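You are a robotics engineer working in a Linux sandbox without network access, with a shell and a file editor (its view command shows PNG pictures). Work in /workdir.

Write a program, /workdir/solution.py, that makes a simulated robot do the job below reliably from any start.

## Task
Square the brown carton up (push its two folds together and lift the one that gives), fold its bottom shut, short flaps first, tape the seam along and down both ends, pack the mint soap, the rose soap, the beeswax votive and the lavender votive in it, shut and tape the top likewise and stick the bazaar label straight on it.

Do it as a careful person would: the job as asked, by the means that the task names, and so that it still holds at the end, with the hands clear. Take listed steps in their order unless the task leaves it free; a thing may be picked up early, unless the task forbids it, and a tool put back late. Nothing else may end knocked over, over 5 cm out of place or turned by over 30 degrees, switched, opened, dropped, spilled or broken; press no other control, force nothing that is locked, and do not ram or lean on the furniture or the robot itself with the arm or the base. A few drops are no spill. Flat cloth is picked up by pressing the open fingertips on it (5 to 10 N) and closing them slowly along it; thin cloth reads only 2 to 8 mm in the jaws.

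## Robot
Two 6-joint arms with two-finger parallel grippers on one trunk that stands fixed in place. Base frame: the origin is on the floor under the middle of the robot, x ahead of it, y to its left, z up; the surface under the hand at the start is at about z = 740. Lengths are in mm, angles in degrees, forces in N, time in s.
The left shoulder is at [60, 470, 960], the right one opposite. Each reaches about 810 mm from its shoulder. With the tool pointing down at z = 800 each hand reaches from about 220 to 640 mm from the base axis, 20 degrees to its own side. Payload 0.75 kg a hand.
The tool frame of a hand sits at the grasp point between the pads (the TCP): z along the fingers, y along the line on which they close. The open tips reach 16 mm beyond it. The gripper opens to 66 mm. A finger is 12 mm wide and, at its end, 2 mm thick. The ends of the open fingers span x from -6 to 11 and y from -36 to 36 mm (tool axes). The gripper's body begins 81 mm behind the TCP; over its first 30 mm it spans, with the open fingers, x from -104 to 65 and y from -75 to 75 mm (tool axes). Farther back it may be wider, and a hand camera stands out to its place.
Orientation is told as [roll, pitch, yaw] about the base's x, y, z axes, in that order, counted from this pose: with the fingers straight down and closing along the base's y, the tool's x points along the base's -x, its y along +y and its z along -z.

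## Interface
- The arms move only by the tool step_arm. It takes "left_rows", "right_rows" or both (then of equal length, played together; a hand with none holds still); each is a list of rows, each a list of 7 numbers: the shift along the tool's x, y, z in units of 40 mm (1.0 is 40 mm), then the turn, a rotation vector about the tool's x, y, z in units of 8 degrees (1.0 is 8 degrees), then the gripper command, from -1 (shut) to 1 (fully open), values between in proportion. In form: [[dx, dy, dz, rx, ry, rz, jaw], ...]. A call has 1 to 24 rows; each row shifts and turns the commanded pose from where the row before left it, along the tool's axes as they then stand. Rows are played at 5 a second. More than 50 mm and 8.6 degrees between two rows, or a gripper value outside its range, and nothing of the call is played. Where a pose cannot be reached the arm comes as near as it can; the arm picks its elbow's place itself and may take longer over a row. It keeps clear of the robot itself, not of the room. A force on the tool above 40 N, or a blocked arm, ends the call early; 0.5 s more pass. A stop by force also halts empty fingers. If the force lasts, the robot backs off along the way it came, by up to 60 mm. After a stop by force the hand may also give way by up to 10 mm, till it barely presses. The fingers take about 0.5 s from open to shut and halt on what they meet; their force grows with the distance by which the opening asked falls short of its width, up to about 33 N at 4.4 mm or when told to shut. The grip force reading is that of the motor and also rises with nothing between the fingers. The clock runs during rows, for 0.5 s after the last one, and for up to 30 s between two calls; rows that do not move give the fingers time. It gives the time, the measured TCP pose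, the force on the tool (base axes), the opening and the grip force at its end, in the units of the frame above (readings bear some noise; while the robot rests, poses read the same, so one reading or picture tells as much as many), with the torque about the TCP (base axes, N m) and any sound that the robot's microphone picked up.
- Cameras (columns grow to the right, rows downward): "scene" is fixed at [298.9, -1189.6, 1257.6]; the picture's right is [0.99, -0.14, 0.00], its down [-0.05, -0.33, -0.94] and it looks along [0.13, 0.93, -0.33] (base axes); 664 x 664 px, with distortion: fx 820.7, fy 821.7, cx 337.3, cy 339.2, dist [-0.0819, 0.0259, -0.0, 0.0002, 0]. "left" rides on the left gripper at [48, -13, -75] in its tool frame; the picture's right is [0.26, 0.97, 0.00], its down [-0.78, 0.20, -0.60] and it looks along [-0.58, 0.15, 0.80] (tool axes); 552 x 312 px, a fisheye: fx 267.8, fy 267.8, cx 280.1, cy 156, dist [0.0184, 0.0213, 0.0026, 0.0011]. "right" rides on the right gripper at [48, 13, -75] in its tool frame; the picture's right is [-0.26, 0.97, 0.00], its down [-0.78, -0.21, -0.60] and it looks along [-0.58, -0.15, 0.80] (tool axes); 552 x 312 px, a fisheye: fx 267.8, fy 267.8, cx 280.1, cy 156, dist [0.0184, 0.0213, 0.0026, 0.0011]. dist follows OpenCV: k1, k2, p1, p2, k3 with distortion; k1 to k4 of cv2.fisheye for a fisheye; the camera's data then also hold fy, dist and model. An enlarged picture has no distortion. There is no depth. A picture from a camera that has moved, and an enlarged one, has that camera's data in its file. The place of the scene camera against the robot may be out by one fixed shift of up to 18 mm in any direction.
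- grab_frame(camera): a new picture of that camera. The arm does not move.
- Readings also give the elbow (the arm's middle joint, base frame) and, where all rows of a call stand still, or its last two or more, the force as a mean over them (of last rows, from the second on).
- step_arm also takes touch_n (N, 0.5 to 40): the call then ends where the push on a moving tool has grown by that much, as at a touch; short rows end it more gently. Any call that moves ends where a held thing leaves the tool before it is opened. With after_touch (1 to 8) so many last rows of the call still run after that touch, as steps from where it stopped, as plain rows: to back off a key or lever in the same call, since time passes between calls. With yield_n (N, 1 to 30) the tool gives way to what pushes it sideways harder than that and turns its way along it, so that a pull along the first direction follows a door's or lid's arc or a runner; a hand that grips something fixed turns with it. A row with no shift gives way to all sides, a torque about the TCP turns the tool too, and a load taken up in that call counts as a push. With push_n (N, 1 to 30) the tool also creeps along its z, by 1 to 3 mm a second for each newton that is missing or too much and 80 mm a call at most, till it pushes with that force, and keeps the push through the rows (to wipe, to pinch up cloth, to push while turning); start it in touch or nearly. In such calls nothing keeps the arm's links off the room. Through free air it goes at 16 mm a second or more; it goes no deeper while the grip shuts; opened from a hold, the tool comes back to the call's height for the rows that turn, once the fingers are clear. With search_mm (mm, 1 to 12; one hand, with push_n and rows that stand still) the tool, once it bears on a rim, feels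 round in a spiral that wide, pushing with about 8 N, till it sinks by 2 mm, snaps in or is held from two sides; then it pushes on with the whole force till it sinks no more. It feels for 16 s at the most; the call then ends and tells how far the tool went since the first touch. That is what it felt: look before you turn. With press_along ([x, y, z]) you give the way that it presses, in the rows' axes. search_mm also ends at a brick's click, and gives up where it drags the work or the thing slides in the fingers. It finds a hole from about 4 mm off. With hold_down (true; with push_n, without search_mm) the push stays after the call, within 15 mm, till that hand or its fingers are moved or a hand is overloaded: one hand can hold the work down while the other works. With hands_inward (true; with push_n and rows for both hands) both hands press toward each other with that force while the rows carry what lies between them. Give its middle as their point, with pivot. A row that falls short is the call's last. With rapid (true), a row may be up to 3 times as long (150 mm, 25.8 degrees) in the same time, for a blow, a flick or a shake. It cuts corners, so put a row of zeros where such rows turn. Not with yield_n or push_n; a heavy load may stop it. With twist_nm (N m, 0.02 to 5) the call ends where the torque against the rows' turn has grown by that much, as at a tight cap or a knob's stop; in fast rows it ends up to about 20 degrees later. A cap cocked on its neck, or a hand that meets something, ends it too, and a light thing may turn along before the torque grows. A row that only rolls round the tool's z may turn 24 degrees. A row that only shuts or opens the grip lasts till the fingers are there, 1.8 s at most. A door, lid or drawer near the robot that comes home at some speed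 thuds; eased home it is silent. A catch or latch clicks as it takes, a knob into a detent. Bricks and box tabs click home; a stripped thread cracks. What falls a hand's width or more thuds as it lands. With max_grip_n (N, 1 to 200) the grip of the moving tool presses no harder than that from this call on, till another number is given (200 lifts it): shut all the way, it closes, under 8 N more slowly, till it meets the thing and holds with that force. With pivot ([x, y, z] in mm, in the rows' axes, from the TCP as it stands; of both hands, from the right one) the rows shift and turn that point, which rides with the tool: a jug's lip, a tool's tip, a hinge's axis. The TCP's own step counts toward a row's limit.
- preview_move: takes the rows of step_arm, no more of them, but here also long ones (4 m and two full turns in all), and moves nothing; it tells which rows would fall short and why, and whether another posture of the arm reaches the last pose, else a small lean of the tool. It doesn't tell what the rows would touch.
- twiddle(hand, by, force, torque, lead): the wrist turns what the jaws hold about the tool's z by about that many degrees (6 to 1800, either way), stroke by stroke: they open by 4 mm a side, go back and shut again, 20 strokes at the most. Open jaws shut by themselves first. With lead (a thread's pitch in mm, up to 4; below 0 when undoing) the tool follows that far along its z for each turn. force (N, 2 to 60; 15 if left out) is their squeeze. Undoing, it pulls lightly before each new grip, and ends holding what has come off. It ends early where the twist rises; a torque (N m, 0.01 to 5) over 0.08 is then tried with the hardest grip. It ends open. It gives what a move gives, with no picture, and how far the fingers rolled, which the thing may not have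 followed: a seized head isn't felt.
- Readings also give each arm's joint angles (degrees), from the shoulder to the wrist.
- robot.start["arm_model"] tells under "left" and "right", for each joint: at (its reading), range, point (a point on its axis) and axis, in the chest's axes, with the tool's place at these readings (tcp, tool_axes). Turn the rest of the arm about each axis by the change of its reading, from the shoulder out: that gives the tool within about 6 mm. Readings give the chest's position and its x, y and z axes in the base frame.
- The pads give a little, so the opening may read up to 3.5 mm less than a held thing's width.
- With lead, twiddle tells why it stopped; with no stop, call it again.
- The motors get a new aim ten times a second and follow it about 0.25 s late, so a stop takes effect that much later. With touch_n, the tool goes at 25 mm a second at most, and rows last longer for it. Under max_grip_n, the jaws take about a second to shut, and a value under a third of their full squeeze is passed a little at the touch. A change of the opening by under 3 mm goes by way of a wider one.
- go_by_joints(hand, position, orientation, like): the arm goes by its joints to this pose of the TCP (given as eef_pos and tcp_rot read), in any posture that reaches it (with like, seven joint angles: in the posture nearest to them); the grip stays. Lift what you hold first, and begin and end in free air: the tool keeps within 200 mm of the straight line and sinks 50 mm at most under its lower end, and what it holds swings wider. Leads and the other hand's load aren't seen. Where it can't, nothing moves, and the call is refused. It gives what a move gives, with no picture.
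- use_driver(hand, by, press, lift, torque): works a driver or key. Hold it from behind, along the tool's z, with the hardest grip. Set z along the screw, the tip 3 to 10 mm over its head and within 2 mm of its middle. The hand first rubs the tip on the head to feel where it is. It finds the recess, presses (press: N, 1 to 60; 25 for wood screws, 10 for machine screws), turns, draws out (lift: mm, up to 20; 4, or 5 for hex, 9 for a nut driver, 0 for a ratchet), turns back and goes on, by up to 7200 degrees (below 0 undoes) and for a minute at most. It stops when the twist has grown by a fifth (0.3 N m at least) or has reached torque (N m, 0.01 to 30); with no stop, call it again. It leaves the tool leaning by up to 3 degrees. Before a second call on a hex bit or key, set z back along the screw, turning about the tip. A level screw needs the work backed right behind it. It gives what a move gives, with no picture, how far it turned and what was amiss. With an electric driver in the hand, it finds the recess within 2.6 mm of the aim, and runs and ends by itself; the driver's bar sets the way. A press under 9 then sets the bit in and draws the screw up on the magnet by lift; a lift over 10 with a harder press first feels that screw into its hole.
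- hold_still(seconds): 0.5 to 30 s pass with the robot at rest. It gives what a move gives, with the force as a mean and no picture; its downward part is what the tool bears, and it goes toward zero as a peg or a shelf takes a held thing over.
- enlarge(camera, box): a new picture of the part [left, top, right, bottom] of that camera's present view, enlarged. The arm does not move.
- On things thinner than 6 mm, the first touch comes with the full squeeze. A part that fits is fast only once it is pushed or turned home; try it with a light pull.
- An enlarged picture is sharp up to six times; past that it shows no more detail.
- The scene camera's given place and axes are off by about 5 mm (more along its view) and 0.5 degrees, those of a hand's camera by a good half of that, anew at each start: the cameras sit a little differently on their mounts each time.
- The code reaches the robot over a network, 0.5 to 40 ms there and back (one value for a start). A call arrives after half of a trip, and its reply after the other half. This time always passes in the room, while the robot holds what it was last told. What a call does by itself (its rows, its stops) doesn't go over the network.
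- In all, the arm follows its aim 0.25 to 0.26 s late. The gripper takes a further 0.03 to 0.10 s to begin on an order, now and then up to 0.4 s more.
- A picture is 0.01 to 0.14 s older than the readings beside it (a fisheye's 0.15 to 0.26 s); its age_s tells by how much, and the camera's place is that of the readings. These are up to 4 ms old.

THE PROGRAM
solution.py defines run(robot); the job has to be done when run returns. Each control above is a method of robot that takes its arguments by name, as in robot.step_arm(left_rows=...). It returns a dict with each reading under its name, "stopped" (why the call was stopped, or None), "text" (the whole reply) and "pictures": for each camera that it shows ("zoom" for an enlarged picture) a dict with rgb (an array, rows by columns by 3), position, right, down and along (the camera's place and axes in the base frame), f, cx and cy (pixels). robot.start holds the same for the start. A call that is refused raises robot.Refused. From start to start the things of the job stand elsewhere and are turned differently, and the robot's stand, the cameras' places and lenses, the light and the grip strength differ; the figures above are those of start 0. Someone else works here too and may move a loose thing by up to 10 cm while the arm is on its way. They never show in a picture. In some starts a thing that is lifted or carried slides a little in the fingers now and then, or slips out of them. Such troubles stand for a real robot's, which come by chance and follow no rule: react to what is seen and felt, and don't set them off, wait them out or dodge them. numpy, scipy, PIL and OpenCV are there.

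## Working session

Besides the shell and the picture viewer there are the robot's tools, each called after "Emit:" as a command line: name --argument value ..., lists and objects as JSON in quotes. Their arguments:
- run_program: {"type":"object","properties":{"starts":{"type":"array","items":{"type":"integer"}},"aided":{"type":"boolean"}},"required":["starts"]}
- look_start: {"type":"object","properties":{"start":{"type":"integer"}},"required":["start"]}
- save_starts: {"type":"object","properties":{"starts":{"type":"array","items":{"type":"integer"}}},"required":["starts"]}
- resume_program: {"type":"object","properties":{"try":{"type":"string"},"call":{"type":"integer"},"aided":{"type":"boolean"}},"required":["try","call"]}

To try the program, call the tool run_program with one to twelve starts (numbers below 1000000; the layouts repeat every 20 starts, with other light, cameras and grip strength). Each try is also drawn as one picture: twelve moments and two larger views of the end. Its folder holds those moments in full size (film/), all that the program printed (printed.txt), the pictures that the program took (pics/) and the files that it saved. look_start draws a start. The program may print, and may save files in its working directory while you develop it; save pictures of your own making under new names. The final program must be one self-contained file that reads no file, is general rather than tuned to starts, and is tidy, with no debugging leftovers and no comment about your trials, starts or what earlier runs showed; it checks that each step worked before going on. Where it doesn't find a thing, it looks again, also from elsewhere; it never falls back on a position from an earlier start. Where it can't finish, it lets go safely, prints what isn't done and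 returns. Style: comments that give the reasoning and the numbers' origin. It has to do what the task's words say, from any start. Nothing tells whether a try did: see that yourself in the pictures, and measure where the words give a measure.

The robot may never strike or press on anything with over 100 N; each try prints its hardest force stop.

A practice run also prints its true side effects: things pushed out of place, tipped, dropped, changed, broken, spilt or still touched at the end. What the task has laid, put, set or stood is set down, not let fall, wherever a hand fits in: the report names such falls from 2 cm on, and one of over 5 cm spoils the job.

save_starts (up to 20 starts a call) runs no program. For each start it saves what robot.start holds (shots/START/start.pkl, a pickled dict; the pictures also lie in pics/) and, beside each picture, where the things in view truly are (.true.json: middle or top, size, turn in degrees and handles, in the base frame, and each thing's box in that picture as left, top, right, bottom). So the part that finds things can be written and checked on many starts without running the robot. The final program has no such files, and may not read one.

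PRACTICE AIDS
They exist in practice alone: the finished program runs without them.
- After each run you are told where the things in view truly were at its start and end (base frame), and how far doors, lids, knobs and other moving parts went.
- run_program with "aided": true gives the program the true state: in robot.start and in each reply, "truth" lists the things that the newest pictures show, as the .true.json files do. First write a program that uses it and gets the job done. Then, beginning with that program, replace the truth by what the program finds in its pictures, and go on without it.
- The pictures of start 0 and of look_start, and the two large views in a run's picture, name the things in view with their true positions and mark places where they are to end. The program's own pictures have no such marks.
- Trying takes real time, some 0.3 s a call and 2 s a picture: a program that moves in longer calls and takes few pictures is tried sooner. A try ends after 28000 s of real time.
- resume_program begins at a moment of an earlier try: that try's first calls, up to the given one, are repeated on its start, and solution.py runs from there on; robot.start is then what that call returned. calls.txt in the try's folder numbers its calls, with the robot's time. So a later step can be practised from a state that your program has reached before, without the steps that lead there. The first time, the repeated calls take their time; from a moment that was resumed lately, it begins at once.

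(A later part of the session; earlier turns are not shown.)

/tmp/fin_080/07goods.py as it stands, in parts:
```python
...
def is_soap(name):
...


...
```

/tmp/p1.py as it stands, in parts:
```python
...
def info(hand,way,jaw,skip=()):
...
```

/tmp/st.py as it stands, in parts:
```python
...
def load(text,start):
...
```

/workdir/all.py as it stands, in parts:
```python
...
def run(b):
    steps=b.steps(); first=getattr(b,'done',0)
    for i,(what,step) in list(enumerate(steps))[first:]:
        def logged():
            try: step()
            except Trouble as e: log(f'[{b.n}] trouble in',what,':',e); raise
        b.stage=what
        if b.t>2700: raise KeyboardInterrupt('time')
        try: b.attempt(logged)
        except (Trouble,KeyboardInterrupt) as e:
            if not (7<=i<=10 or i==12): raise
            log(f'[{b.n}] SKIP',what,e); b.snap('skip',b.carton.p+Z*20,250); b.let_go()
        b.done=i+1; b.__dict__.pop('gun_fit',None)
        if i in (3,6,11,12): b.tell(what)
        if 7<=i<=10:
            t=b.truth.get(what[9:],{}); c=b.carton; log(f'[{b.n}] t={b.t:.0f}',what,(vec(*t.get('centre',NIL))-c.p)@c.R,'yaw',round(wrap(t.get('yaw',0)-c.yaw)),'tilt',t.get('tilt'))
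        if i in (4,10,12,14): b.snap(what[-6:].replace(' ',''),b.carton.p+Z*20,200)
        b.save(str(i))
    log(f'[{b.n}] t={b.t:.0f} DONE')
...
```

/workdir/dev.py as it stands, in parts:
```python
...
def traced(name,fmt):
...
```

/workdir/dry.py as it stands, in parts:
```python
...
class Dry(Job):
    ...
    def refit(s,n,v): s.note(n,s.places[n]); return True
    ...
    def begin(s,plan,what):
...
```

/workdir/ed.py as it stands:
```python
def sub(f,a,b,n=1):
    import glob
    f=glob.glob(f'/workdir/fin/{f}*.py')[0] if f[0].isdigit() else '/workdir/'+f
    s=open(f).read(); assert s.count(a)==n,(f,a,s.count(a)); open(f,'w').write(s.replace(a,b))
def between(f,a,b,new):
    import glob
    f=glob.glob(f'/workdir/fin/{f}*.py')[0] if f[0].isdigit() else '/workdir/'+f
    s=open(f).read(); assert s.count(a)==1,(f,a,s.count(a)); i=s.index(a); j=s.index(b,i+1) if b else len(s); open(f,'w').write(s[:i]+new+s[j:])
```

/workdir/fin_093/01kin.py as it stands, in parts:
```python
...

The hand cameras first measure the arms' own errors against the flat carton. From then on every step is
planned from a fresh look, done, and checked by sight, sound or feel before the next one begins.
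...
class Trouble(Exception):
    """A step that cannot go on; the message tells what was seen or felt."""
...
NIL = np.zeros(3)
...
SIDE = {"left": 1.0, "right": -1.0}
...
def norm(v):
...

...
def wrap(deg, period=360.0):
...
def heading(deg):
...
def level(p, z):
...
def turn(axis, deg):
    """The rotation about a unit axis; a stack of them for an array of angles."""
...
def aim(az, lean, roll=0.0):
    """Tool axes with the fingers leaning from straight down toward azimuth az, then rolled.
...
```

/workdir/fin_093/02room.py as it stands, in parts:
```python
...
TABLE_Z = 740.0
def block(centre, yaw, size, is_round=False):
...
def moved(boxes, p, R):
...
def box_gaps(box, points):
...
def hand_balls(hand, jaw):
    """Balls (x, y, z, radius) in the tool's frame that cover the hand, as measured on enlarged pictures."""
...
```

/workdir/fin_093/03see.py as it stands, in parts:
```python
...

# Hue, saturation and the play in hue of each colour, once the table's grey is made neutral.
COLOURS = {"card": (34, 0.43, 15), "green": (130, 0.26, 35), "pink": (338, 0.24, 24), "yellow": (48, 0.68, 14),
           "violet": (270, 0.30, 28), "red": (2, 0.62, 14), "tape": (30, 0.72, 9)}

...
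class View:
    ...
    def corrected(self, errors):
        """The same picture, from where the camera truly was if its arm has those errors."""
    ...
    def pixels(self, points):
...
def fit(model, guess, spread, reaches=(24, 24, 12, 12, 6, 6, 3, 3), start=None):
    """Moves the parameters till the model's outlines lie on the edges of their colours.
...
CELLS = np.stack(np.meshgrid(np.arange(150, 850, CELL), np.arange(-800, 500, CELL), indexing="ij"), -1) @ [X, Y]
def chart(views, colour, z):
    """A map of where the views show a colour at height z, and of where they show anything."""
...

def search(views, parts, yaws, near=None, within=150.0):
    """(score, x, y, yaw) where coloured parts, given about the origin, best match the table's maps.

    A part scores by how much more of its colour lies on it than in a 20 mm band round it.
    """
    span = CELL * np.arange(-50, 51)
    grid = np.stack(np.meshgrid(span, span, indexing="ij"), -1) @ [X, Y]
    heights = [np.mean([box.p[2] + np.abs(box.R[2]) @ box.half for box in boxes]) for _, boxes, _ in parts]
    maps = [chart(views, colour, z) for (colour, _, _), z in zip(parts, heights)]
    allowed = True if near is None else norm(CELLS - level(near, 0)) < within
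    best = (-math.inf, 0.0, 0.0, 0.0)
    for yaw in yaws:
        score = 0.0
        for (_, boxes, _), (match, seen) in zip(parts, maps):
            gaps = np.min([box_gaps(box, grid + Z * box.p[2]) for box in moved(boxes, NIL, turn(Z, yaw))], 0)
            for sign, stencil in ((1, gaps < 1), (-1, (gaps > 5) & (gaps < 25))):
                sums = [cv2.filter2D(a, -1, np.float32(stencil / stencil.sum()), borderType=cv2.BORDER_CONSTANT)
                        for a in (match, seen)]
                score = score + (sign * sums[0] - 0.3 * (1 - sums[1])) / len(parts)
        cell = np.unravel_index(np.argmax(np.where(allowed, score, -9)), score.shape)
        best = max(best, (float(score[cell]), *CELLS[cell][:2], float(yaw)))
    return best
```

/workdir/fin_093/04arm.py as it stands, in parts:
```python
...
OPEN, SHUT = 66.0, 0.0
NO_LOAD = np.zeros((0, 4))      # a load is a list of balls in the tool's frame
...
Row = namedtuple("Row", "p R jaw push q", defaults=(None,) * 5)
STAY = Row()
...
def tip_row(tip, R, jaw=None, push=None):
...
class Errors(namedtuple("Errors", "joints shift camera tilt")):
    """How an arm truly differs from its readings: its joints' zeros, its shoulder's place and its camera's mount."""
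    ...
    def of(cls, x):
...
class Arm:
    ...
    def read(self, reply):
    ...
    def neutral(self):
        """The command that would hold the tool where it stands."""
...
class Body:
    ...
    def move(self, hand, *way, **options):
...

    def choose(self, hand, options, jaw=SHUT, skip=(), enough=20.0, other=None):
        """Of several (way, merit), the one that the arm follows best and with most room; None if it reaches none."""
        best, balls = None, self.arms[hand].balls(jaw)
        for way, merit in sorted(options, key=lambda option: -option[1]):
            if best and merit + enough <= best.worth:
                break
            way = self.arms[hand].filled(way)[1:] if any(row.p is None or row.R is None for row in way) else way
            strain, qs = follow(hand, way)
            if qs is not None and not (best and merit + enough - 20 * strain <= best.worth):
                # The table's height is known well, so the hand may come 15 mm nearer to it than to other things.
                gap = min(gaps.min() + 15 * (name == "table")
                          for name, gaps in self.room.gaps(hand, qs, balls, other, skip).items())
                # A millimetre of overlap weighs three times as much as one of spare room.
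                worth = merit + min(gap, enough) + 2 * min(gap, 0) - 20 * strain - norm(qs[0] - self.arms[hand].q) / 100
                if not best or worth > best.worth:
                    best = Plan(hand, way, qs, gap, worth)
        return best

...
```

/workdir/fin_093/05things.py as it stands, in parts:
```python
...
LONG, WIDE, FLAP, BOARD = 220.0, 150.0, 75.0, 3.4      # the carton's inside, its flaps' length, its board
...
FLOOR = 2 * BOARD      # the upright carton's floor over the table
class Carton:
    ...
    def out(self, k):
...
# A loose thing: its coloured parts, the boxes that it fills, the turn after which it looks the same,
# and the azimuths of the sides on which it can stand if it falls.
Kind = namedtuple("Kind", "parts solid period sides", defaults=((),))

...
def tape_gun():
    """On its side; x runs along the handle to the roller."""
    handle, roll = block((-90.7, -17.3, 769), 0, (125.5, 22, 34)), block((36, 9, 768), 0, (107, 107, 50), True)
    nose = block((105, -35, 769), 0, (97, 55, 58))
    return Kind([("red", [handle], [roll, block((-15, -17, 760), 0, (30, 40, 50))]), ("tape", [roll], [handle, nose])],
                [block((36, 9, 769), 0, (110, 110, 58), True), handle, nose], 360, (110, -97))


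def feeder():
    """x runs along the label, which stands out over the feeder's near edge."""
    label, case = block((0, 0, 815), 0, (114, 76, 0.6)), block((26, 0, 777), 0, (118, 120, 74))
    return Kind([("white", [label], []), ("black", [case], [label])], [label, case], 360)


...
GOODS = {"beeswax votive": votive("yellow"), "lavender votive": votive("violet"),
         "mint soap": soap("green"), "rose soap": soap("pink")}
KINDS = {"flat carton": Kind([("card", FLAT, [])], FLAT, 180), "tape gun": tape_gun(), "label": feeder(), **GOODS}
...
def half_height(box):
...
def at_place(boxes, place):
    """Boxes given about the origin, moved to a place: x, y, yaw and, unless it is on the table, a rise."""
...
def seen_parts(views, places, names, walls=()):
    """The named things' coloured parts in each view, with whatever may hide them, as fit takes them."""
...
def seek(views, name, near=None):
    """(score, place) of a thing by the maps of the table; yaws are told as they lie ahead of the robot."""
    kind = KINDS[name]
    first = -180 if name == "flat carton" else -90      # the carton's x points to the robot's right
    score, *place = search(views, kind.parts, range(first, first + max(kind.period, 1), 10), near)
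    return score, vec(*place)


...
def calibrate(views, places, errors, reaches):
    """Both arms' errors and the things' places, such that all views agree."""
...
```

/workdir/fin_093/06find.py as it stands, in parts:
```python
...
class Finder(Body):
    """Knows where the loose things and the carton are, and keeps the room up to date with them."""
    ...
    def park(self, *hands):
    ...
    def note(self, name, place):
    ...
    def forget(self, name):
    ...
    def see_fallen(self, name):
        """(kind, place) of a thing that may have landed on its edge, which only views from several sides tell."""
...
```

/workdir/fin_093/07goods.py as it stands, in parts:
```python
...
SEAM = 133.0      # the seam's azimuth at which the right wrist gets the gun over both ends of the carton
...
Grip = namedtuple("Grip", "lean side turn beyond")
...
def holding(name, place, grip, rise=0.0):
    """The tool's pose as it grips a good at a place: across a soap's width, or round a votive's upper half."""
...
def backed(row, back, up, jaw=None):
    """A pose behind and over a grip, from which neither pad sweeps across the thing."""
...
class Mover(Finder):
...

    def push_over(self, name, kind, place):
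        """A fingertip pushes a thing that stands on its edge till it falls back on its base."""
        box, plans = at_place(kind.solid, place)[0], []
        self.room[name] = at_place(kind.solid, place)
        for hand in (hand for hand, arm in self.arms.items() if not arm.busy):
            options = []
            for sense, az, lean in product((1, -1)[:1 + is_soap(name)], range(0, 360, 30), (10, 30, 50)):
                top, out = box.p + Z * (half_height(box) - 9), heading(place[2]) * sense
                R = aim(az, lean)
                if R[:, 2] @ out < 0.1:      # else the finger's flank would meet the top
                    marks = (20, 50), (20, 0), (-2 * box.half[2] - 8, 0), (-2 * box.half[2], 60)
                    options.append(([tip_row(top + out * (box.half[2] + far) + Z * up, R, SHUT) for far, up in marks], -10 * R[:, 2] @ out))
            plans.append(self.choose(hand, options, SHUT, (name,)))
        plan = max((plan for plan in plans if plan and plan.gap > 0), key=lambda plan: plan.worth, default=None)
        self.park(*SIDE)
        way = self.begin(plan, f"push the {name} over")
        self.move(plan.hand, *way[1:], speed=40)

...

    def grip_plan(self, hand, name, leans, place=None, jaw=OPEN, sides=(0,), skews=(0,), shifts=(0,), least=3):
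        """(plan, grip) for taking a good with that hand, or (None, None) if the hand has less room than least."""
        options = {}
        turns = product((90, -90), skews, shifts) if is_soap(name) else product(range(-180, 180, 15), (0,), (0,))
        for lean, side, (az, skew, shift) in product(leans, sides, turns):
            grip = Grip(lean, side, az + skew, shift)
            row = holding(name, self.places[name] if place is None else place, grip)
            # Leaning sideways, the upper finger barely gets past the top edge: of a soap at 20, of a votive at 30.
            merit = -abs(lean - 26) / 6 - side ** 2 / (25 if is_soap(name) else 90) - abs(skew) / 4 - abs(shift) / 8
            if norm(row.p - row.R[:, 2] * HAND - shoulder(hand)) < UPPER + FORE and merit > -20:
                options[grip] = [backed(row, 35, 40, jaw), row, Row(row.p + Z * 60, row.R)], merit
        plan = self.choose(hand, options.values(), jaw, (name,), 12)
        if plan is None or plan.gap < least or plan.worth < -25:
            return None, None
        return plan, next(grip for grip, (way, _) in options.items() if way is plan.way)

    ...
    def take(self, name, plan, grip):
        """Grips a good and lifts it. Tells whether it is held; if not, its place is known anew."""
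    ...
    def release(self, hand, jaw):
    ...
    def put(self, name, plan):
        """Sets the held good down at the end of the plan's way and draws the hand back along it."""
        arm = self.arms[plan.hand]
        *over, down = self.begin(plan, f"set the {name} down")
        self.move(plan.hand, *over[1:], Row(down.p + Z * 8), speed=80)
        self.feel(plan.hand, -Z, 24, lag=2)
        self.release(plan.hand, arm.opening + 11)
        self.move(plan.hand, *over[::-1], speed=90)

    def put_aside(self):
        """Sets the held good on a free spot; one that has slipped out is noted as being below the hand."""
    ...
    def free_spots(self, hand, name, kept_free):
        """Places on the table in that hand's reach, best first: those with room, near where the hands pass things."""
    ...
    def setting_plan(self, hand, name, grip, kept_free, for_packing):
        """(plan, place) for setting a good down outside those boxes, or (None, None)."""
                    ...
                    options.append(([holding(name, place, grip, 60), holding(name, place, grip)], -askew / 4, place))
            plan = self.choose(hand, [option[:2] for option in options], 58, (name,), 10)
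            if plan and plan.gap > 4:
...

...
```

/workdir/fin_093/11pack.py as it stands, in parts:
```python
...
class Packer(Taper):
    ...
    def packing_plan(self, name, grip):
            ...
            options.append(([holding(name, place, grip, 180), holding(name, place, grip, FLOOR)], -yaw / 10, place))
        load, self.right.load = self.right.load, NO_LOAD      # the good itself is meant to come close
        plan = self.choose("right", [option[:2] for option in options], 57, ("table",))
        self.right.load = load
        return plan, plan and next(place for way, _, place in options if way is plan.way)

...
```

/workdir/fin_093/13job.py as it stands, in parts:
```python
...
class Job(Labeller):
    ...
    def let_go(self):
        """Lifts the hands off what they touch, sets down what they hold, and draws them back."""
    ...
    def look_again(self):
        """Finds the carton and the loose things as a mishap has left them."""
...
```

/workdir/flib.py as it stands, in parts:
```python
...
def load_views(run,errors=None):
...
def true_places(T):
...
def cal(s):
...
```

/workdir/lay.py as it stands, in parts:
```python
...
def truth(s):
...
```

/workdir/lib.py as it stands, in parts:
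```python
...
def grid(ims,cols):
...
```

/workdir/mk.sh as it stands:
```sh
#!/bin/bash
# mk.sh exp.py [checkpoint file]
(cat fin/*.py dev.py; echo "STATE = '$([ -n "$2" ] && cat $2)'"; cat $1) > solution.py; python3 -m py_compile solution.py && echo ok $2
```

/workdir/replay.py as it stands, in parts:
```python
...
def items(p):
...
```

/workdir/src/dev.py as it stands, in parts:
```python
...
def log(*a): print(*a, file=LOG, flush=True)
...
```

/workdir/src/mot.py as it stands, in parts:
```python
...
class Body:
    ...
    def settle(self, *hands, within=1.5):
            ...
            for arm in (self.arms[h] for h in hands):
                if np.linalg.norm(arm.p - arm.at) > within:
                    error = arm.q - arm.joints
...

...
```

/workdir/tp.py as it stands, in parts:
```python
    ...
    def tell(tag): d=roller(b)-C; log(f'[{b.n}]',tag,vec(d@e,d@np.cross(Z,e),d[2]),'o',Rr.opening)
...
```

```bash
cd /workdir; cat > /tmp/r4.py <<'E'
from st import *
from multiprocessing import Pool
import inspect
src=open('/workdir/fin/03see.py').read(); src=src[src.index('def search'):].replace('def search','def search2').replace('< within','> within')
exec(src)
def f(s):
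    places,E=pickle.load(open(f'/workdir/runs/sv{s}_/cal.pkl','rb'))
    V0=load_views(f'sv{s}_'); V=[v.corrected(Errors.of(E[v.hand])) for v in V0]; out=[]
    for n,W in [(n,V) for n in KINDS]+[(n,V0) for n in ['flat carton',*GOODS]]:
        k=KINDS[n]; yaws=range(0,max(k.period,1),20 if n=='flat carton' else 10)
        a=search(W,k.parts,[round(places[n][2],-1)],places[n],40)[0]; b=search2(W,k.parts,yaws,places[n],70)
        out.append((a,b[0],b[1],b[2]))
    return out
S=sorted(int(p.split('/sv')[1].split('_')[0]) for p in glob.glob('/workdir/runs/sv*_'))
with Pool(2) as p: R=np.array(p.map(f,S))
np.set_printoptions(precision=2)
for j,n in enumerate([*KINDS,'flat carton',*GOODS]):
    m=R[:,j,0]-R[:,j,1]; o=np.argsort(m)[:3]
    print(f'{n:16s} med {np.median(R[:,j,0]):.2f} margin {np.median(m):.2f} worst',*[f'{S[i]}:{R[i,j,0]:.2f}/{R[i,j,1]:.2f}@{R[i,j,2]:.0f},{R[i,j,3]:.0f}' for i in o])
E
cd /tmp; time OMP_NUM_THREADS=1 python3 r4.py
cd /workdir; cat > /tmp/e1.py <<'E'
from ed import *
sub('03','"yellow": (48, 0.68, 14)','"yellow": (54, 0.58, 18)')
sub('03','''# Hue, saturation and the play in hue of each colour, once the table's grey is made neutral.''','''# Hue, saturation and the play in hue of each colour, once the table's grey is made neutral.
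# Overexposure turns the wax's hue from 45 to as much as 66.''')
sub('03','''        for (_, boxes, _), (match, seen) in zip(parts, maps):
            gaps = np.min([box_gaps(box, grid + Z * box.p[2]) for box in moved(boxes, NIL, turn(Z, yaw))], 0)
            for sign, stencil in ((1, gaps < 1), (-1, (gaps > 5) & (gaps < 25))):''','''        for (_, boxes, screens), z, (match, seen) in zip(parts, heights, maps):
            gaps = np.min([box_gaps(box, grid + Z * box.p[2]) for box in moved(boxes, NIL, turn(Z, yaw))], 0)
            bare = np.all([box_gaps(box, grid + Z * z) > 1 for box in moved(screens, NIL, turn(Z, yaw))], 0)
            for sign, stencil in ((1, (gaps < 1) & bare), (-1, (gaps > 5) & (gaps < 25))):''')
sub('03','''    allowed = True if near is None else norm(CELLS - level(near, 0)) < within
''','''    allowed = (CELLS[..., 0] > 250) & (near is None or norm(CELLS - level(near, 0)) < within)      # clear of the robot's stand
''')
E
PYTHONPATH=. python3 /tmp/e1.py; cd /tmp; time OMP_NUM_THREADS=1 python3 r4.py
```

```text
flat carton      med 0.88 margin 0.36 worst 76:0.72/0.48@660,-675 78:0.73/0.46@355,-280 18:0.74/0.46@355,-280
tape gun         med 0.49 margin 0.08 worst 103:0.40/0.41@410,-650 48:0.38/0.39@465,-500 75:0.40/0.41@360,-615
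label            med 0.34 margin 0.16 worst 69:0.20/0.21@235,115 63:0.18/0.17@525,-635 9:0.23/0.21@235,120
beeswax votive   med 0.83 margin 0.65 worst 69:0.22/0.21@210,280 61:0.51/0.22@200,225 78:0.58/0.26@220,285
lavender votive  med 0.92 margin 0.91 worst 63:0.68/0.01@500,-100 9:0.83/0.01@450,-105 69:0.86/0.01@450,-105
mint soap        med 0.78 margin 0.74 worst 63:0.61/0.15@565,-180 103:0.67/0.14@570,-190 3:0.69/0.15@570,-190
rose soap        med 0.78 margin 0.69 worst 63:0.42/0.26@320,30 61:0.37/0.18@560,-70 78:0.62/0.33@570,115
flat carton      med 0.72 margin 0.26 worst 32:0.58/0.46@495,-255 59:0.58/0.44@490,-230 7:0.56/0.41@410,-150
beeswax votive   med 0.56 margin 0.37 worst 69:0.16/0.22@205,265 61:0.22/0.18@240,-505 41:0.27/0.16@530,-535
lavender votive  med 0.52 margin 0.51 worst 62:0.16/0.05@625,15 2:0.18/0.04@675,75 32:0.29/0.02@580,-20
mint soap        med 0.46 margin 0.32 worst 2:0.25/0.15@275,95 83:0.30/0.19@590,-80 3:0.33/0.17@590,-85
rose soap        med 0.49 margin 0.34 worst 63:0.16/0.19@760,170 2:0.30/0.22@440,235 103:0.28/0.12@660,-585
flat carton      med 0.88 margin 0.36 worst 76:0.72/0.48@660,-675 78:0.73/0.46@355,-280 18:0.74/0.46@355,-280
tape gun         med 0.48 margin 0.07 worst 48:0.37/0.39@460,-505 8:0.38/0.40@460,-505 68:0.37/0.38@460,-505
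label            med 0.45 margin 0.24 worst 63:0.23/0.22@635,-655 69:0.26/0.20@445,-660 9:0.31/0.22@565,125
beeswax votive   med 0.72 margin 0.56 worst 50:0.58/0.21@255,-565 76:0.66/0.24@730,150 6:0.62/0.18@725,70
lavender votive  med 0.92 margin 0.91 worst 63:0.68/0.01@500,-100 9:0.83/0.01@450,-105 69:0.86/0.01@450,-105
mint soap        med 0.82 margin 0.77 worst 63:0.61/0.17@565,-180 3:0.71/0.16@570,-190 103:0.70/0.15@570,-190
rose soap        med 0.82 margin 0.73 worst 61:0.37/0.18@580,-60 63:0.45/0.26@320,25 78:0.63/0.33@570,115
flat carton      med 0.72 margin 0.26 worst 32:0.58/0.46@495,-255 59:0.58/0.44@490,-230 7:0.56/0.41@410,-150
beeswax votive   med 0.51 margin 0.37 worst 61:0.28/0.15@255,-505 1:0.29/0.15@265,-565 21:0.33/0.20@265,-570
lavender votive  med 0.52 margin 0.51 worst 62:0.16/0.05@625,15 2:0.18/0.04@675,75 32:0.29/0.02@580,-20
mint soap        med 0.48 margin 0.33 worst 2:0.26/0.15@275,95 83:0.30/0.19@590,-80 3:0.34/0.17@590,-85
rose soap        med 0.51 margin 0.35 worst 63:0.17/0.19@335,20 2:0.31/0.24@435,240 103:0.29/0.12@415,165
real	2m34.782s
user	4m35.861s
sys	0m1.776s

real	2m20.876s
user	4m8.617s
sys	0m1.690s
```

```bash
cd /tmp; cat > r5.py <<'E'
from st import *
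S=sorted(int(p.split('/sv')[1].split('_')[0]) for p in glob.glob('/workdir/runs/sv*_'))
def get(s):
    places,E=pickle.load(open(f'/workdir/runs/sv{s}_/cal.pkl','rb'))
    return places,[v.corrected(Errors.of(E[v.hand])) for v in load_views(f'sv{s}_')]
if __name__=='__main__':
  R=[]
  for s in S:
    places,V=get(s)
    R.append([fit(lambda p: seen_parts(V,{**places,n:p},[n]),places[n],(20,20,15),(3,)).share for n in KINDS]+[fit(lambda p: seen_parts(V,{**places,n:p},[n])[j::2],places[n],(20,20,15),(3,)).share for n in ('label','tape gun') for j in (0,1)])
  R=np.array(R)
  for j,n in enumerate([*KINDS,'white','black','red','tape']): print(f'{n:16s} {np.median(R[:,j]):.2f}',*[f'{S[i]}:{R[i,j]:.2f}' for i in np.argsort(R[:,j])[:5]])
E
python3 r5.py; cat > r6.py <<'E'
from r5 import *
ims=[]
for s in (63,69,68,0):
    places,V=get(s)
    for col,z,n in (('red',786,'tape gun'),('tape',793,'tape gun'),('white',815,'label'),('black',814,'label')):
        m,se=chart(V,col,z); i,j=int((places[n][0]-150)/5),int((places[n][1]+800)/5)
        im=np.pad(np.dstack([m,m,np.maximum(m,1-se)]),((40,40),(40,40),(0,0)))[i:i+80,j:j+80]
        ims.append(cv2.resize(np.uint8(np.clip(im,0,1)*255)[::-1,::-1],None,fx=3,fy=3))
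    for n,vi in (('label',7),('tape gun',9)):
        g=np.stack(np.meshgrid(np.arange(120,-120,-1.),np.arange(120,-120,-1.),indexing='ij'),-1)@[X,Y]*(1 if n=='label' else 1.67)+level(places[n],815 if n=='label' else 790)
        px=V[vi].pixels(g).astype(np.float32); ims.append(cv2.remap(V[vi].rgb[...,::-1],px[...,0],px[...,1],cv2.INTER_LINEAR))
grid(ims,6)
E
python3 r6.py
```

```text
flat carton      0.95 9:0.82 49:0.84 69:0.84 18:0.86 78:0.87
tape gun         0.66 69:0.56 61:0.58 78:0.58 44:0.58 1:0.59
label            0.68 9:0.51 69:0.54 63:0.56 65:0.61 49:0.61
beeswax votive   0.94 63:0.80 7:0.84 71:0.84 15:0.85 80:0.86
lavender votive  0.98 63:0.68 33:0.80 9:0.85 13:0.87 73:0.88
mint soap        0.90 63:0.65 9:0.80 33:0.80 62:0.81 69:0.82
rose soap        0.89 78:0.62 63:0.66 61:0.70 62:0.79 71:0.80
white            0.77 9:0.57 69:0.60 49:0.68 7:0.71 14:0.71
black            0.60 63:0.42 9:0.48 69:0.50 33:0.50 65:0.53
red              0.67 64:0.54 1:0.55 21:0.55 61:0.56 50:0.56
tape             0.66 41:0.54 69:0.59 67:0.61 61:0.62 13:0.62
```

View /workdir/pics/a.png

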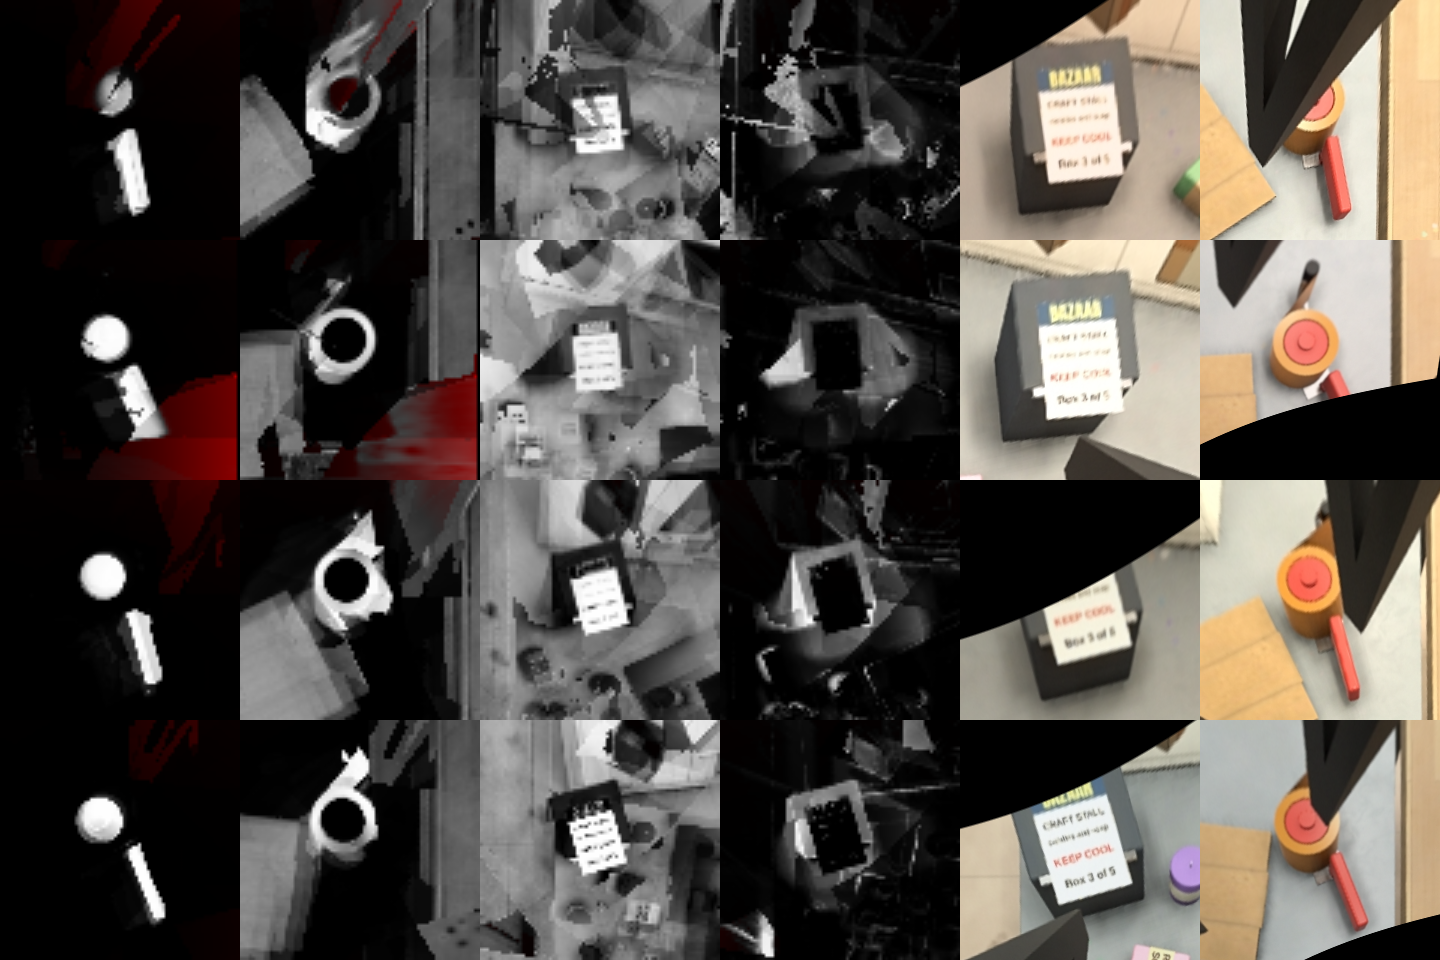

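```bash
cd /workdir; grep -n 'KINDS\[' fin/10tape.py fin/12label.py; cat fin/12label.py; cat > /tmp/e1.py <<'E'
from ed import *
sub('03','"tape": (30, 0.72, 9)}','"tape": (30, 0.72, 9), "blue": (215, 0.35, 25)}')
sub('05','''# and the azimuths of the sides on which it can stand if it falls.
Kind = namedtuple("Kind", "parts solid period sides", defaults=((),))''','''# the azimuths of the sides on which it can stand if it falls, and patches of colour that help to spot it.
Kind = namedtuple("Kind", "parts solid period sides marks", defaults=((), ()))''')
sub('05','''    nose = block((105, -35, 769), 0, (97, 55, 58))
''','''    nose, hub = block((105, -35, 769), 0, (97, 55, 58)), block((36, 9, 793), 0, (72, 72, 1), True)
''')
sub('05','360, (110, -97))','360, (110, -97), [("red", [hub], [])])')
sub('05','''    return Kind([("white", [label], []), ("black", [case], [label])], [label, case], 360)''','''    text, header = block((-12, 0, 815), 0, (90, 76, 0.6)), block((45, 0, 815), 0, (24, 76, 0.6))
    return Kind([("white", [text], []), ("black", [case], [label])], [label, case], 360, (), [("blue", [header], [])])''')
sub('05','search(views, kind.parts, range(first','search(views, [*kind.parts, *kind.marks], range(first')
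E
PYTHONPATH=. python3 /tmp/e1.py; cd /tmp; sed -i 's/k\.parts/[*k.parts,*k.marks]/g; s/for n,W in .*:$/for n,W in [("tape gun",V),("label",V)]:/; s/enumerate(\[\*KINDS.*):/enumerate(["gun","label"]):/' r4.py; OMP_NUM_THREADS=1 python3 r4.py
cat > r7.py <<'E'
from r5 import *
R=[]
new=KINDS['label']; old=new._replace(parts=[('white',[new.solid[0]],[]),new.parts[1]])
for s in S:
    places,V=get(s); tp=true_places(V[-1].info['truth']); off=np.mean([places[n]-tp[n] for n in GOODS],0)*(1,1,0); r=[]
    for k in (old,new):
        KINDS['label']=k
        f=fit(lambda p: seen_parts(V,{**places,'label':p},['label']),places['label'],(20,20,15),(16,10,6,4,3)); r+=[*(f.x-tp['label']-off),f.share]
    R.append(r)
R=np.array(R); R[:,[2,6]]=wrap(R[:,[2,6]]); np.set_printoptions(precision=2); print(R.mean(0),R.std(0),R.min(0),R.max(0),sep='\n')
E
python3 r7.py
```

```text
fin/10tape.py:64:            return [(view, colour, moved(boxes, p, R), moved(screens, p, R)) for colour, boxes, screens in KINDS["tape gun"].parts]


# ---------------------------------------------------------------- the label

LABEL_Z, LABEL_LONG, LABEL_LEAN = 815.0, 114.0, 70.0
LABEL_ASIDE = 25.0      # the leaflet shows it lengthwise, a little to one side of the seam
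LABEL_BITE = 16.0       # how far over its edge the fingertips go; 20 mm of it stand free


def peeling(place, R):
    """The way to pinch the label's free edge and to peel it up and back off its feeder.

    The sloping pads tip that edge up by 6 mm. A finger that comes at a slant leads with its corner, 6 from its middle.
    """
    d = heading(place[2])
    edge = level(place, LABEL_Z) - d * LABEL_LONG / 2
    marks = (-50, 40), (-15, 0), (LABEL_BITE - 6 * abs(R[:, 0] @ d), 6), (6, 18), (-20, 60), (-55, 165)
    return [tip_row(edge + d * along + Z * up, R) for along, up in marks]


def label_box(x):
    """The label by its middle, its azimuth and the angle at which it hangs."""
    return [Box(x[:3], turn(Z, x[3]) @ turn(Y, x[4]), vec(LABEL_LONG, 76, 0.6) / 2)]


class Labeller(Packer):
    """The left hand lays the label on; the right one presses it down."""

    def __init__(self, robot):
        super().__init__(robot)
        self.pinch = None      # once the label is peeled: the tool's axes against it, the posture for laying it, and where it was

    def on_top(self, along, up):
        return self.carton.top + self.carton.R @ vec(along, -LABEL_ASIDE, up)

    def laying(self, R):
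        """The label hangs down by 35 degrees, so its far end lands first, and the rest is rolled on."""
        return [tip_row(self.on_top(along, up), turn(Z, self.carton.yaw + 180) @ R)
                for along, up in ((30, 150), (30, 60), (37, 35), (43, 12), (70, 16), (95, 55))]

    def peeling_plan(self):
        """(plan, the tool's axes against the label, the posture for laying it); a far label is pinched at a slant."""
        place, found = self.places["label"], []
        for roll, side in product((90, -90), range(-40, 41, 10)):
            R = aim(0, LABEL_LEAN, roll) @ turn(Y, side)
            peel = self.choose("left", [(peeling(place, turn(Z, place[2]) @ R), 0)], 36, ("label",), 12)
            lay = self.choose("left", [(self.laying(R), 0)], 16, ("carton flap",), 12)
            if peel and lay:      # the less the hand turns between the two, the less the label swings
                found.append((min(peel.worth, lay.worth) - abs(side) / 4 - norm(peel.qs[-1] - lay.qs[0]) / 10, peel, R, lay.qs[0]))
        if not found:
            raise Trouble("the left hand does not reach the label")
        return max(found, key=lambda each: each[0])[1:]

    def peel_label(self):
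        self.park("right")
        for _ in range(3):
            self.find("label")
            peel, R, like = self.peeling_plan()
            self.go("left", peel.way[0]._replace(jaw=36), peel.qs[0])
            # From here it shows nearly edge on: enough to tell that it is still there, not to measure it.
            place = self.places["label"]
            middle = np.stack(np.meshgrid((-35, -15, 5, 25), (-24, -8, 8, 24)), -1) @ turn(Z, place[2]).T[:2]
            if (self.look("left").sample("white", middle + level(place, LABEL_Z)) < 0.3).mean() > 0.2:
                continue
            self.move("left", peel.way[1])
            self.settle("left")
            # The label sticks to a finger that has touched it, so the pinch goes on even if the feeder stops the hand.
            self.move("left", peel.way[2], *(Row(jaw=jaw) for jaw in (24, 14, 7, SHUT)), STAY, may_stop=True, max_grip_n=200)
            self.move("left", Row(jaw=SHUT), STAY, STAY, *peel.way[3:], speed=40)
            self.left.load = np.array([[*(Z * 16 + R.T @ vec(cosd(35), 0, -sind(35)) * far), 45] for far in (25, 55, 85)])
            self.pinch = R, like, self.places.pop("label")
            return
        raise Trouble("the label could not be taken")

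    def see_label(self, middle, hang):
        """How far the label at about that place is turned against the seam; None if it is not there."""
        for slant in (25, 10):
            view = self.look_at("right", middle, 280, self.carton.yaw, slant)
            found = fit(lambda x: [(view, "white", label_box(x), ())], np.r_[middle, self.carton.yaw + 180, hang],
                        (12, 12, 2 + hang / 5, 8, 1 + hang / 3), (24, 16, 10, 6, 4, 3))
            if sound(found):
                return found.x[3] - self.carton.yaw - 180
        return None

    def pressing_plan(self, *places):
        """The right hand's way from above the label to those places along it, with its fingertips 44 apart."""
        marks = [(places[0], 70)] + [(along, 0) for along in places]
        options = [([tip_row(self.on_top(*mark), aim(self.carton.yaw + yaw, lean, roll), 44) for mark in marks], -abs(yaw) / 3)
                   for yaw, lean, roll in product((0, -15, -30), (15, 25, 35), (0, 180))]
        return self.choose("right", options, 44, ("carton",), other=self.other("right"))

    def lay_label(self):
        """Lays the label on the carton, and lets go of it while the right hand holds it down."""
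        for _ in range(3):
            if self.pinch is None:
                self.peel_label()
            R, like, feeder = self.pinch
            self.see_carton()
            self.park("right")
            self.go("left", self.laying(R)[0], like, 120)
            askew = self.see_label(self.on_top(-5, 129), 35)
            if askew is not None:
                break
            self.left.load, self.pinch = NO_LOAD, None
            self.note("label", feeder)
        else:
            raise Trouble("the label does not come off its feeder")
        way = self.laying(turn(Z, -askew) @ R)
        self.move("left", *way[:2], speed=50)
        self.settle("left")
        self.move("left", *way[2:4], speed=40)
        self.left.load = NO_LOAD
        above, down = self.begin(self.pressing_plan(-12), "hold the label down")
        self.move("right", Row(down.p + Z * 12), down, Row(push=-Z * 7), STAY, speed=50)
        # The lower finger is glued to the label, and comes off only while that is held down.
        self.move("left", Row(jaw=16), STAY, STAY, *way[4:], speed=30)
        self.park("left")
        self.move("right", Row(push=NIL), above)

    def press_label(self):
        """Presses the label down from end to end; to rub it would only drag the carton."""
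        _, *places = self.begin(self.pressing_plan(-42, -14, 16, 46), "press the label down")
        for down in places:
            self.move("right", Row(down.p + Z * 14), down, Row(push=-Z * 6), STAY, Row(push=NIL), Row(down.p + Z * 14), speed=40)
        self.move("right", Row(self.right.p + Z * 56))
        askew = self.see_label(self.on_top(0, 1), 0)
        if askew is None or abs(askew) > 10:
            raise Trouble("the label does not lie straight on the carton")
gun              med 0.60 margin 0.24 worst 69:0.40/0.38@485,-540 61:0.48/0.36@525,-475 21:0.51/0.39@530,-480
label            med 0.40 margin 0.26 worst 63:0.20/0.14@640,-660 69:0.26/0.14@255,105 9:0.30/0.16@545,120
[-0.5  -0.2  -0.12  0.66 -0.21 -0.18 -0.1   0.71]
[0.6  1.29 0.56 0.04 0.7  1.32 0.54 0.04]
[-2.02 -2.88 -0.95  0.51 -1.58 -2.91 -0.86  0.58]
[1.12 2.09 1.07 0.74 1.86 2.12 1.   0.78]
```

```bash
cd /workdir; cat > /tmp/e1.py <<'E'
from ed import *
sub('04','''    def choose(self, hand, options, jaw=SHUT, skip=(), enough=20.0, other=None):
        """Of several (way, merit), the one that the arm follows best and with most room; None if it reaches none."""
        best, balls = None, self.arms[hand].balls(jaw)''','''    def choose(self, hand, options, jaw=SHUT, skip=(), enough=20.0, other=None, bare=False):
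        """Of several (way, merit), the one that the arm follows best and with most room; None if it reaches none.

        With bare, the hand's load is left out, as one that is meant to come close to things.
        """
        best, balls = None, hand_balls(hand, jaw) if bare else self.arms[hand].balls(jaw)''')
sub('11','''        load, self.right.load = self.right.load, NO_LOAD      # the good itself is meant to come close
        plan = self.choose("right", [option[:2] for option in options], 57, ("table",))
        self.right.load = load
''','''        plan = self.choose("right", [option[:2] for option in options], 57, ("table",), bare=True)
''')
sub('07','58, (name,), 10)','58, (name,), 10, bare=True)')
sub('07','''        arm = self.arms[plan.hand]
        *over, down = self.begin(plan, f"set the {name} down")
''','''        *over, down = self.begin(plan, f"set the {name} down")
''')
sub('07','self.release(plan.hand, arm.opening + 11)','self.release(plan.hand, self.arms[plan.hand].opening + 11)')
s=open('/workdir/fin/07goods.py').read()
a=s.index('    def push_over('); b=s.index('    def grip_plan(')
s=s[:a]+'''    def either_hand(self, options, jaw, name):
        """The best plan by which a free hand gets at that thing without meeting another, or None."""
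        plans = [self.choose(hand, options, jaw, (name,)) for hand, arm in self.arms.items() if not arm.busy]
        return max((plan for plan in plans if plan and plan.gap > 0), key=lambda plan: plan.worth, default=None)

    def push_over(self, name, place):
        """A fingertip pushes a thing that stands on its edge till it falls back on its base."""
        box, options = self.room[name][0], []
        for sense, az, lean in product((1, -1)[:1 + is_soap(name)], range(0, 360, 30), (10, 30, 50)):
            out, R = heading(place[2]) * sense, aim(az, lean)
            rim = box.p + Z * (half_height(box) - 9) + out * box.half[2]
            if R[:, 2] @ out < 0.1:      # else the finger's flank would meet the top
                marks = (20, 50), (20, 0), (-2 * box.half[2] - 8, 0), (-2 * box.half[2], 60)
                options.append(([tip_row(rim + out * far + Z * up, R, SHUT) for far, up in marks], -10 * R[:, 2] @ out))
        plan = self.either_hand(options, SHUT, name)
        way = self.begin(plan, f"push the {name} over")
        self.move(plan.hand, *way[1:], speed=40)

    def set_upright(self, name, place):
        """A votive on its side only slides when pushed, so it is gripped and turned. Tells whether a hand got at it."""
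        T, options = turn(Z, place[2]) @ turn(Y, 90), {}
        for lean, az in product((50, 58, -30, -38), (0, -12, 12)):
            grip = Grip(lean, 0, az + 180 * (lean < 0), 4 * np.sign(lean))
            p, R = holding(name, NIL, grip)[:2]
            row = Row(level(place, TABLE_Z + 24) + T @ (p - Z * (TABLE_Z + 20)), T @ R)
            options[grip] = [backed(row, 35, 40, OPEN), row, Row(row.p + Z * 70, row.R)], -abs(az) / 4
        plan = self.either_hand(options.values(), OPEN, name)
        if plan:
            _, row, lifted = self.begin(plan, f"grip the {name}")
            self.move(plan.hand, row)
            self.move(plan.hand, Row(jaw=SHUT), STAY, STAY, max_grip_n=20)
            self.forget(name)
            self.held = name, plan.hand, next(grip for grip, (way, _) in options.items() if way is plan.way)
            self.arms[plan.hand].load = np.array([[0, 0, 5, 34]])
            self.move(plan.hand, lifted)
            self.put_aside()
        return bool(plan)

    def recover(self, name):
        """Finds a thing that may have slipped from the fingers, and makes it lie as it did."""
        for _ in range(5):
            kind, place = self.see_fallen(name)
            c = self.carton
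            if name in GOODS and c and c.stands and np.all(np.abs((level(place, 0) - c.p) @ c.R)[:2] < (LONG / 2, WIDE / 2)):
                return self.note(name, np.r_[place, FLOOR])
            self.note(name, place)
            if kind is KINDS[name]:
                return None
            self.room[name] = at_place(kind.solid, place)
            self.park(*SIDE)
            if not ("votive" in name and self.set_upright(name, place)):
                self.push_over(name, place)
        raise Trouble(f"the {name} stays on its edge")

'''+s[b:]
open('/workdir/fin/07goods.py','w').write(s)
E
PYTHONPATH=. python3 /tmp/e1.py; grep -n push_over fin/*
cat > /tmp/r8.py <<'E'
from r5 import *
from multiprocessing import Pool
def f(s):
    P,_=get(s); views=load_views(f'sv{s}_'); errors={h:Errors.of(np.zeros(15)) for h in SIDE}
    for names, reaches in ((["flat carton", *GOODS], (36, 24, 16, 10)), (KINDS, (10, 6, 4, 3))):
        places, errors, share = calibrate(views, {n:seek(views,n)[1] for n in names}, errors, reaches)
        views = [view.corrected(errors[view.hand]) for view in views]
    b=Finder.__new__(Finder); b.places=dict(places); b.room={}; b.carton=None
    bad=[n for n in places if not b.refit(n,views)]
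    off={n:round(norm((b.places[n]-P[n])[:2])+abs(wrap((b.places[n]-P[n])[2],KINDS[n].period or 1))) for n in P}
    if bad or max(off.values())>3 or share<.78: print(s,round(share,2),bad,off,flush=True)
with Pool(2) as p: p.map(f,S)
E
cd /tmp; time OMP_NUM_THREADS=1 python3 r8.py; cat /workdir/dry.py
```

```text
fin/07goods.py:56:    def push_over(self, name, place):
fin/07goods.py:102:                self.push_over(name, place)
9 0.77 [] {'flat carton': 1, 'tape gun': 1, 'label': 2, 'beeswax votive': 1, 'lavender votive': 1, 'mint soap': 1, 'rose soap': 1}
63 0.77 [] {'flat carton': 0, 'tape gun': 1, 'label': 1, 'beeswax votive': 0, 'lavender votive': 1, 'mint soap': 0, 'rose soap': 0}
69 0.77 [] {'flat carton': 1, 'tape gun': 3, 'label': 2, 'beeswax votive': 1, 'lavender votive': 1, 'mint soap': 1, 'rose soap': 1}
"""kinematic dry run of the plans: python3 dry.py layouts..."""
exec(open('/workdir/flib.py').read())
st=pickle.load(open('/workdir/shots/0/start.pkl','rb'))
class M: start=st
LAY=pickle.load(open('/workdir/layouts.pkl','rb'))
def tape_contrast(v,c): return np.ones(100)
class Dry(Job):
    rows=0; out=[]; width=46
    def play(s,rows,may_stop=False,**o):
        for h,some in rows.items():
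            a=s.arms[h]; st=a.steps(some); a.played(st,a.encode(st)[1],None,False); a.at,a.axes,a.joints=a.p,a.R,a.q; a.opening=max(a.jaw,s.width if a.jaw<1 else 0)
        s.rows+=len(some)+2.5
    def look(s,h):
        class W:
            def sample(s,*a): return np.ones((4,4))
        return W()
    def refit(s,n,v): s.note(n,s.places[n]); return True
    def feel(s,*a,**k): return True
    def fit_carton(s,views,make,guesses,spread): return Fit(guesses[0],1,100,np.zeros(12))
    def see_label(s,m,h): s.look_at('right',m,280,s.carton.yaw,25); return 0
    def see_packed(s,n,p): s.note(n,np.r_[p,FLOOR]); return True
    def push_open(s,l,r,u,k): s.move('left',*l.way); s.move('right',*r.way,Row(r.way[-1].p+Z*100))
    def take_gun(s): s.width=22; super().take_gun(); s.width=46
    def lay_strip(s): super().lay_strip(); s.width=46; s.n_strips+=1
    n_strips=0
    def fit_gun(s): return Fit(vec(*GRIP,53,0,0),1,50,0)
    def is_taped(s):
        if s.n_strips==0: return False
        r=super().is_taped(); s.n_strips=0; return r
    def see_gun_in_hand(s):
        p,R=s.gun; s.right.load=np.column_stack([p+GUN_BALLS[:,:3]@R.T,GUN_BALLS[:,3]]); return True
    def roll(s,*m,**k):
        s.width=24 if m[-1][:2]==(90,-9) else 22; r=super().roll(*m,**k); return r+X*20*(m[-1][:2]==(-122,9))-Z*9*(m[-1][0]==124)
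    def why(s,plan):
        g=s.room.gaps(plan.hand,plan.qs,s.arms[plan.hand].balls(plan.way[-1].jaw or 0),s.other(plan.hand)); z=plan.way[0].R
        return f' az{azimuth(z[:,2]):.0f} lean{np.degrees(np.arccos(-z[2,2])):.0f} x{z[2,0]:.1f} '+' '.join(f'{n[-7:]}={v.min():.0f}@{v.argmin()}/{len(v)}' for n,v in g.items() if v.min()<8)
    def begin(s,plan,what):
        if plan and (plan.gap<4 or plan.worth<-5 or V): s.out.append(f'{plan.hand[0]}:{what}:{plan.gap:.0f}/{plan.worth:.0f}'+(s.why(plan) if V else ''))
        if what.startswith('set the') and 'carton wall 0' not in s.room or what.startswith('set') and plan and plan.way[0].p[2]<900: s.out.append('MOVE '+what[8:12])
        return super().begin(plan,what)
def setup(n):
    b=Dry(M); P,b.edges=LAY[n]; b.out=[]
    for k in P: b.note(k,P[k])
    for h in SIDE: a=b.arms[h]; a.q=a.posture(PARK[h].p,PARK[h].R,a.q); a.at,a.axes=a.p,a.R=a.pose(a.q); a.joints=a.q
    return b
V=os.environ.get('V')
if __name__=='__main__':
  for n in map(int,sys.argv[1:]):
    b=setup(n); t0=time.time()
    try:
        for what,step in b.steps()[1:]:
            t=time.time(); step()
            if time.time()-t>25: b.out.append(f'[{what} {time.time()-t:.0f}s]')
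    except Trouble as e: b.out.append(f'TROUBLE {what}: {e}')
    print(n,f'{time.time()-t0:.0f}s sim {b.rows/5:.0f}',' | '.join(b.out),flush=True)
real	5m32.783s
user	9m36.688s
sys	0m2.543s
```

```bash
cd /workdir; python3 - <<'E'
s=open('all.py').read()
s=s.replace("        if i in (3,6,11,12): b.tell(what)\n","        if i in (3,6,11,12): b.tell(what)\n        if i==2: drop_test(b)\n")
s+='''
def drop_test(b):
    rng=np.random.default_rng(int(b.left.at[0]*1000))
    if rng.random()<.4: return
    name=str(rng.choice(list(GOODS)[:2])); b.stage='drop '+name
    show=lambda tag: log(f'[{b.n}] t={b.t:.0f} DROP',tag,name,{k:v for k,v in b.truth[name].items() if k in('centre','yaw','tilt')},b.places.get(name))
    try:
        plan,grip=b.grip_plan('left',name,(0,10,20))
        if plan is None or not b.take(name,plan,grip): return
        h=plan.hand; spot=b.free_spots(h,name,[block(b.spot,SEAM,(LONG+30,WIDE+70,1))])[0]
        opts=[([Row(spot+Z*z,turn(Z,az)@turn(Y,-75)@aim(0,grip.lean))],-z/3) for az,z in product(range(-180,180,30),(40,55,70,90))]
        b.begin(b.choose(h,opts,66,(),5),'tilt'); b.arms[h].load=NO_LOAD
        b.move(h,Row(jaw=OPEN),STAY,STAY,STAY,Row(b.arms[h].p-b.arms[h].R[:,2]*50+Z*30),Row(jaw=SHUT),STAY,STAY,max_grip_n=200)
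        b.let_go(); show('rest'); b.recover(name); show('recovered')
    except Trouble as e: log(f'[{b.n}] DROP trouble',e); b.let_go(); b.look_again()
for _n in ('push_over','set_upright'): traced(_n,lambda s,a,r:('DROP',a,r))
'''
open('x3.py','w').write(s)
E
./mk.sh x3.py; python3 dry.py 9
```

```text
ok
9 18s sim 1005 MOVE lave | l:bend a flap:-0/-8 | l:bend a flap:4/-15 | r:set the mint soap down:6/-10 | MOVE rose | r:set the beeswax votive down:3/-13 | r:set the lavender votive down:3/-1
```

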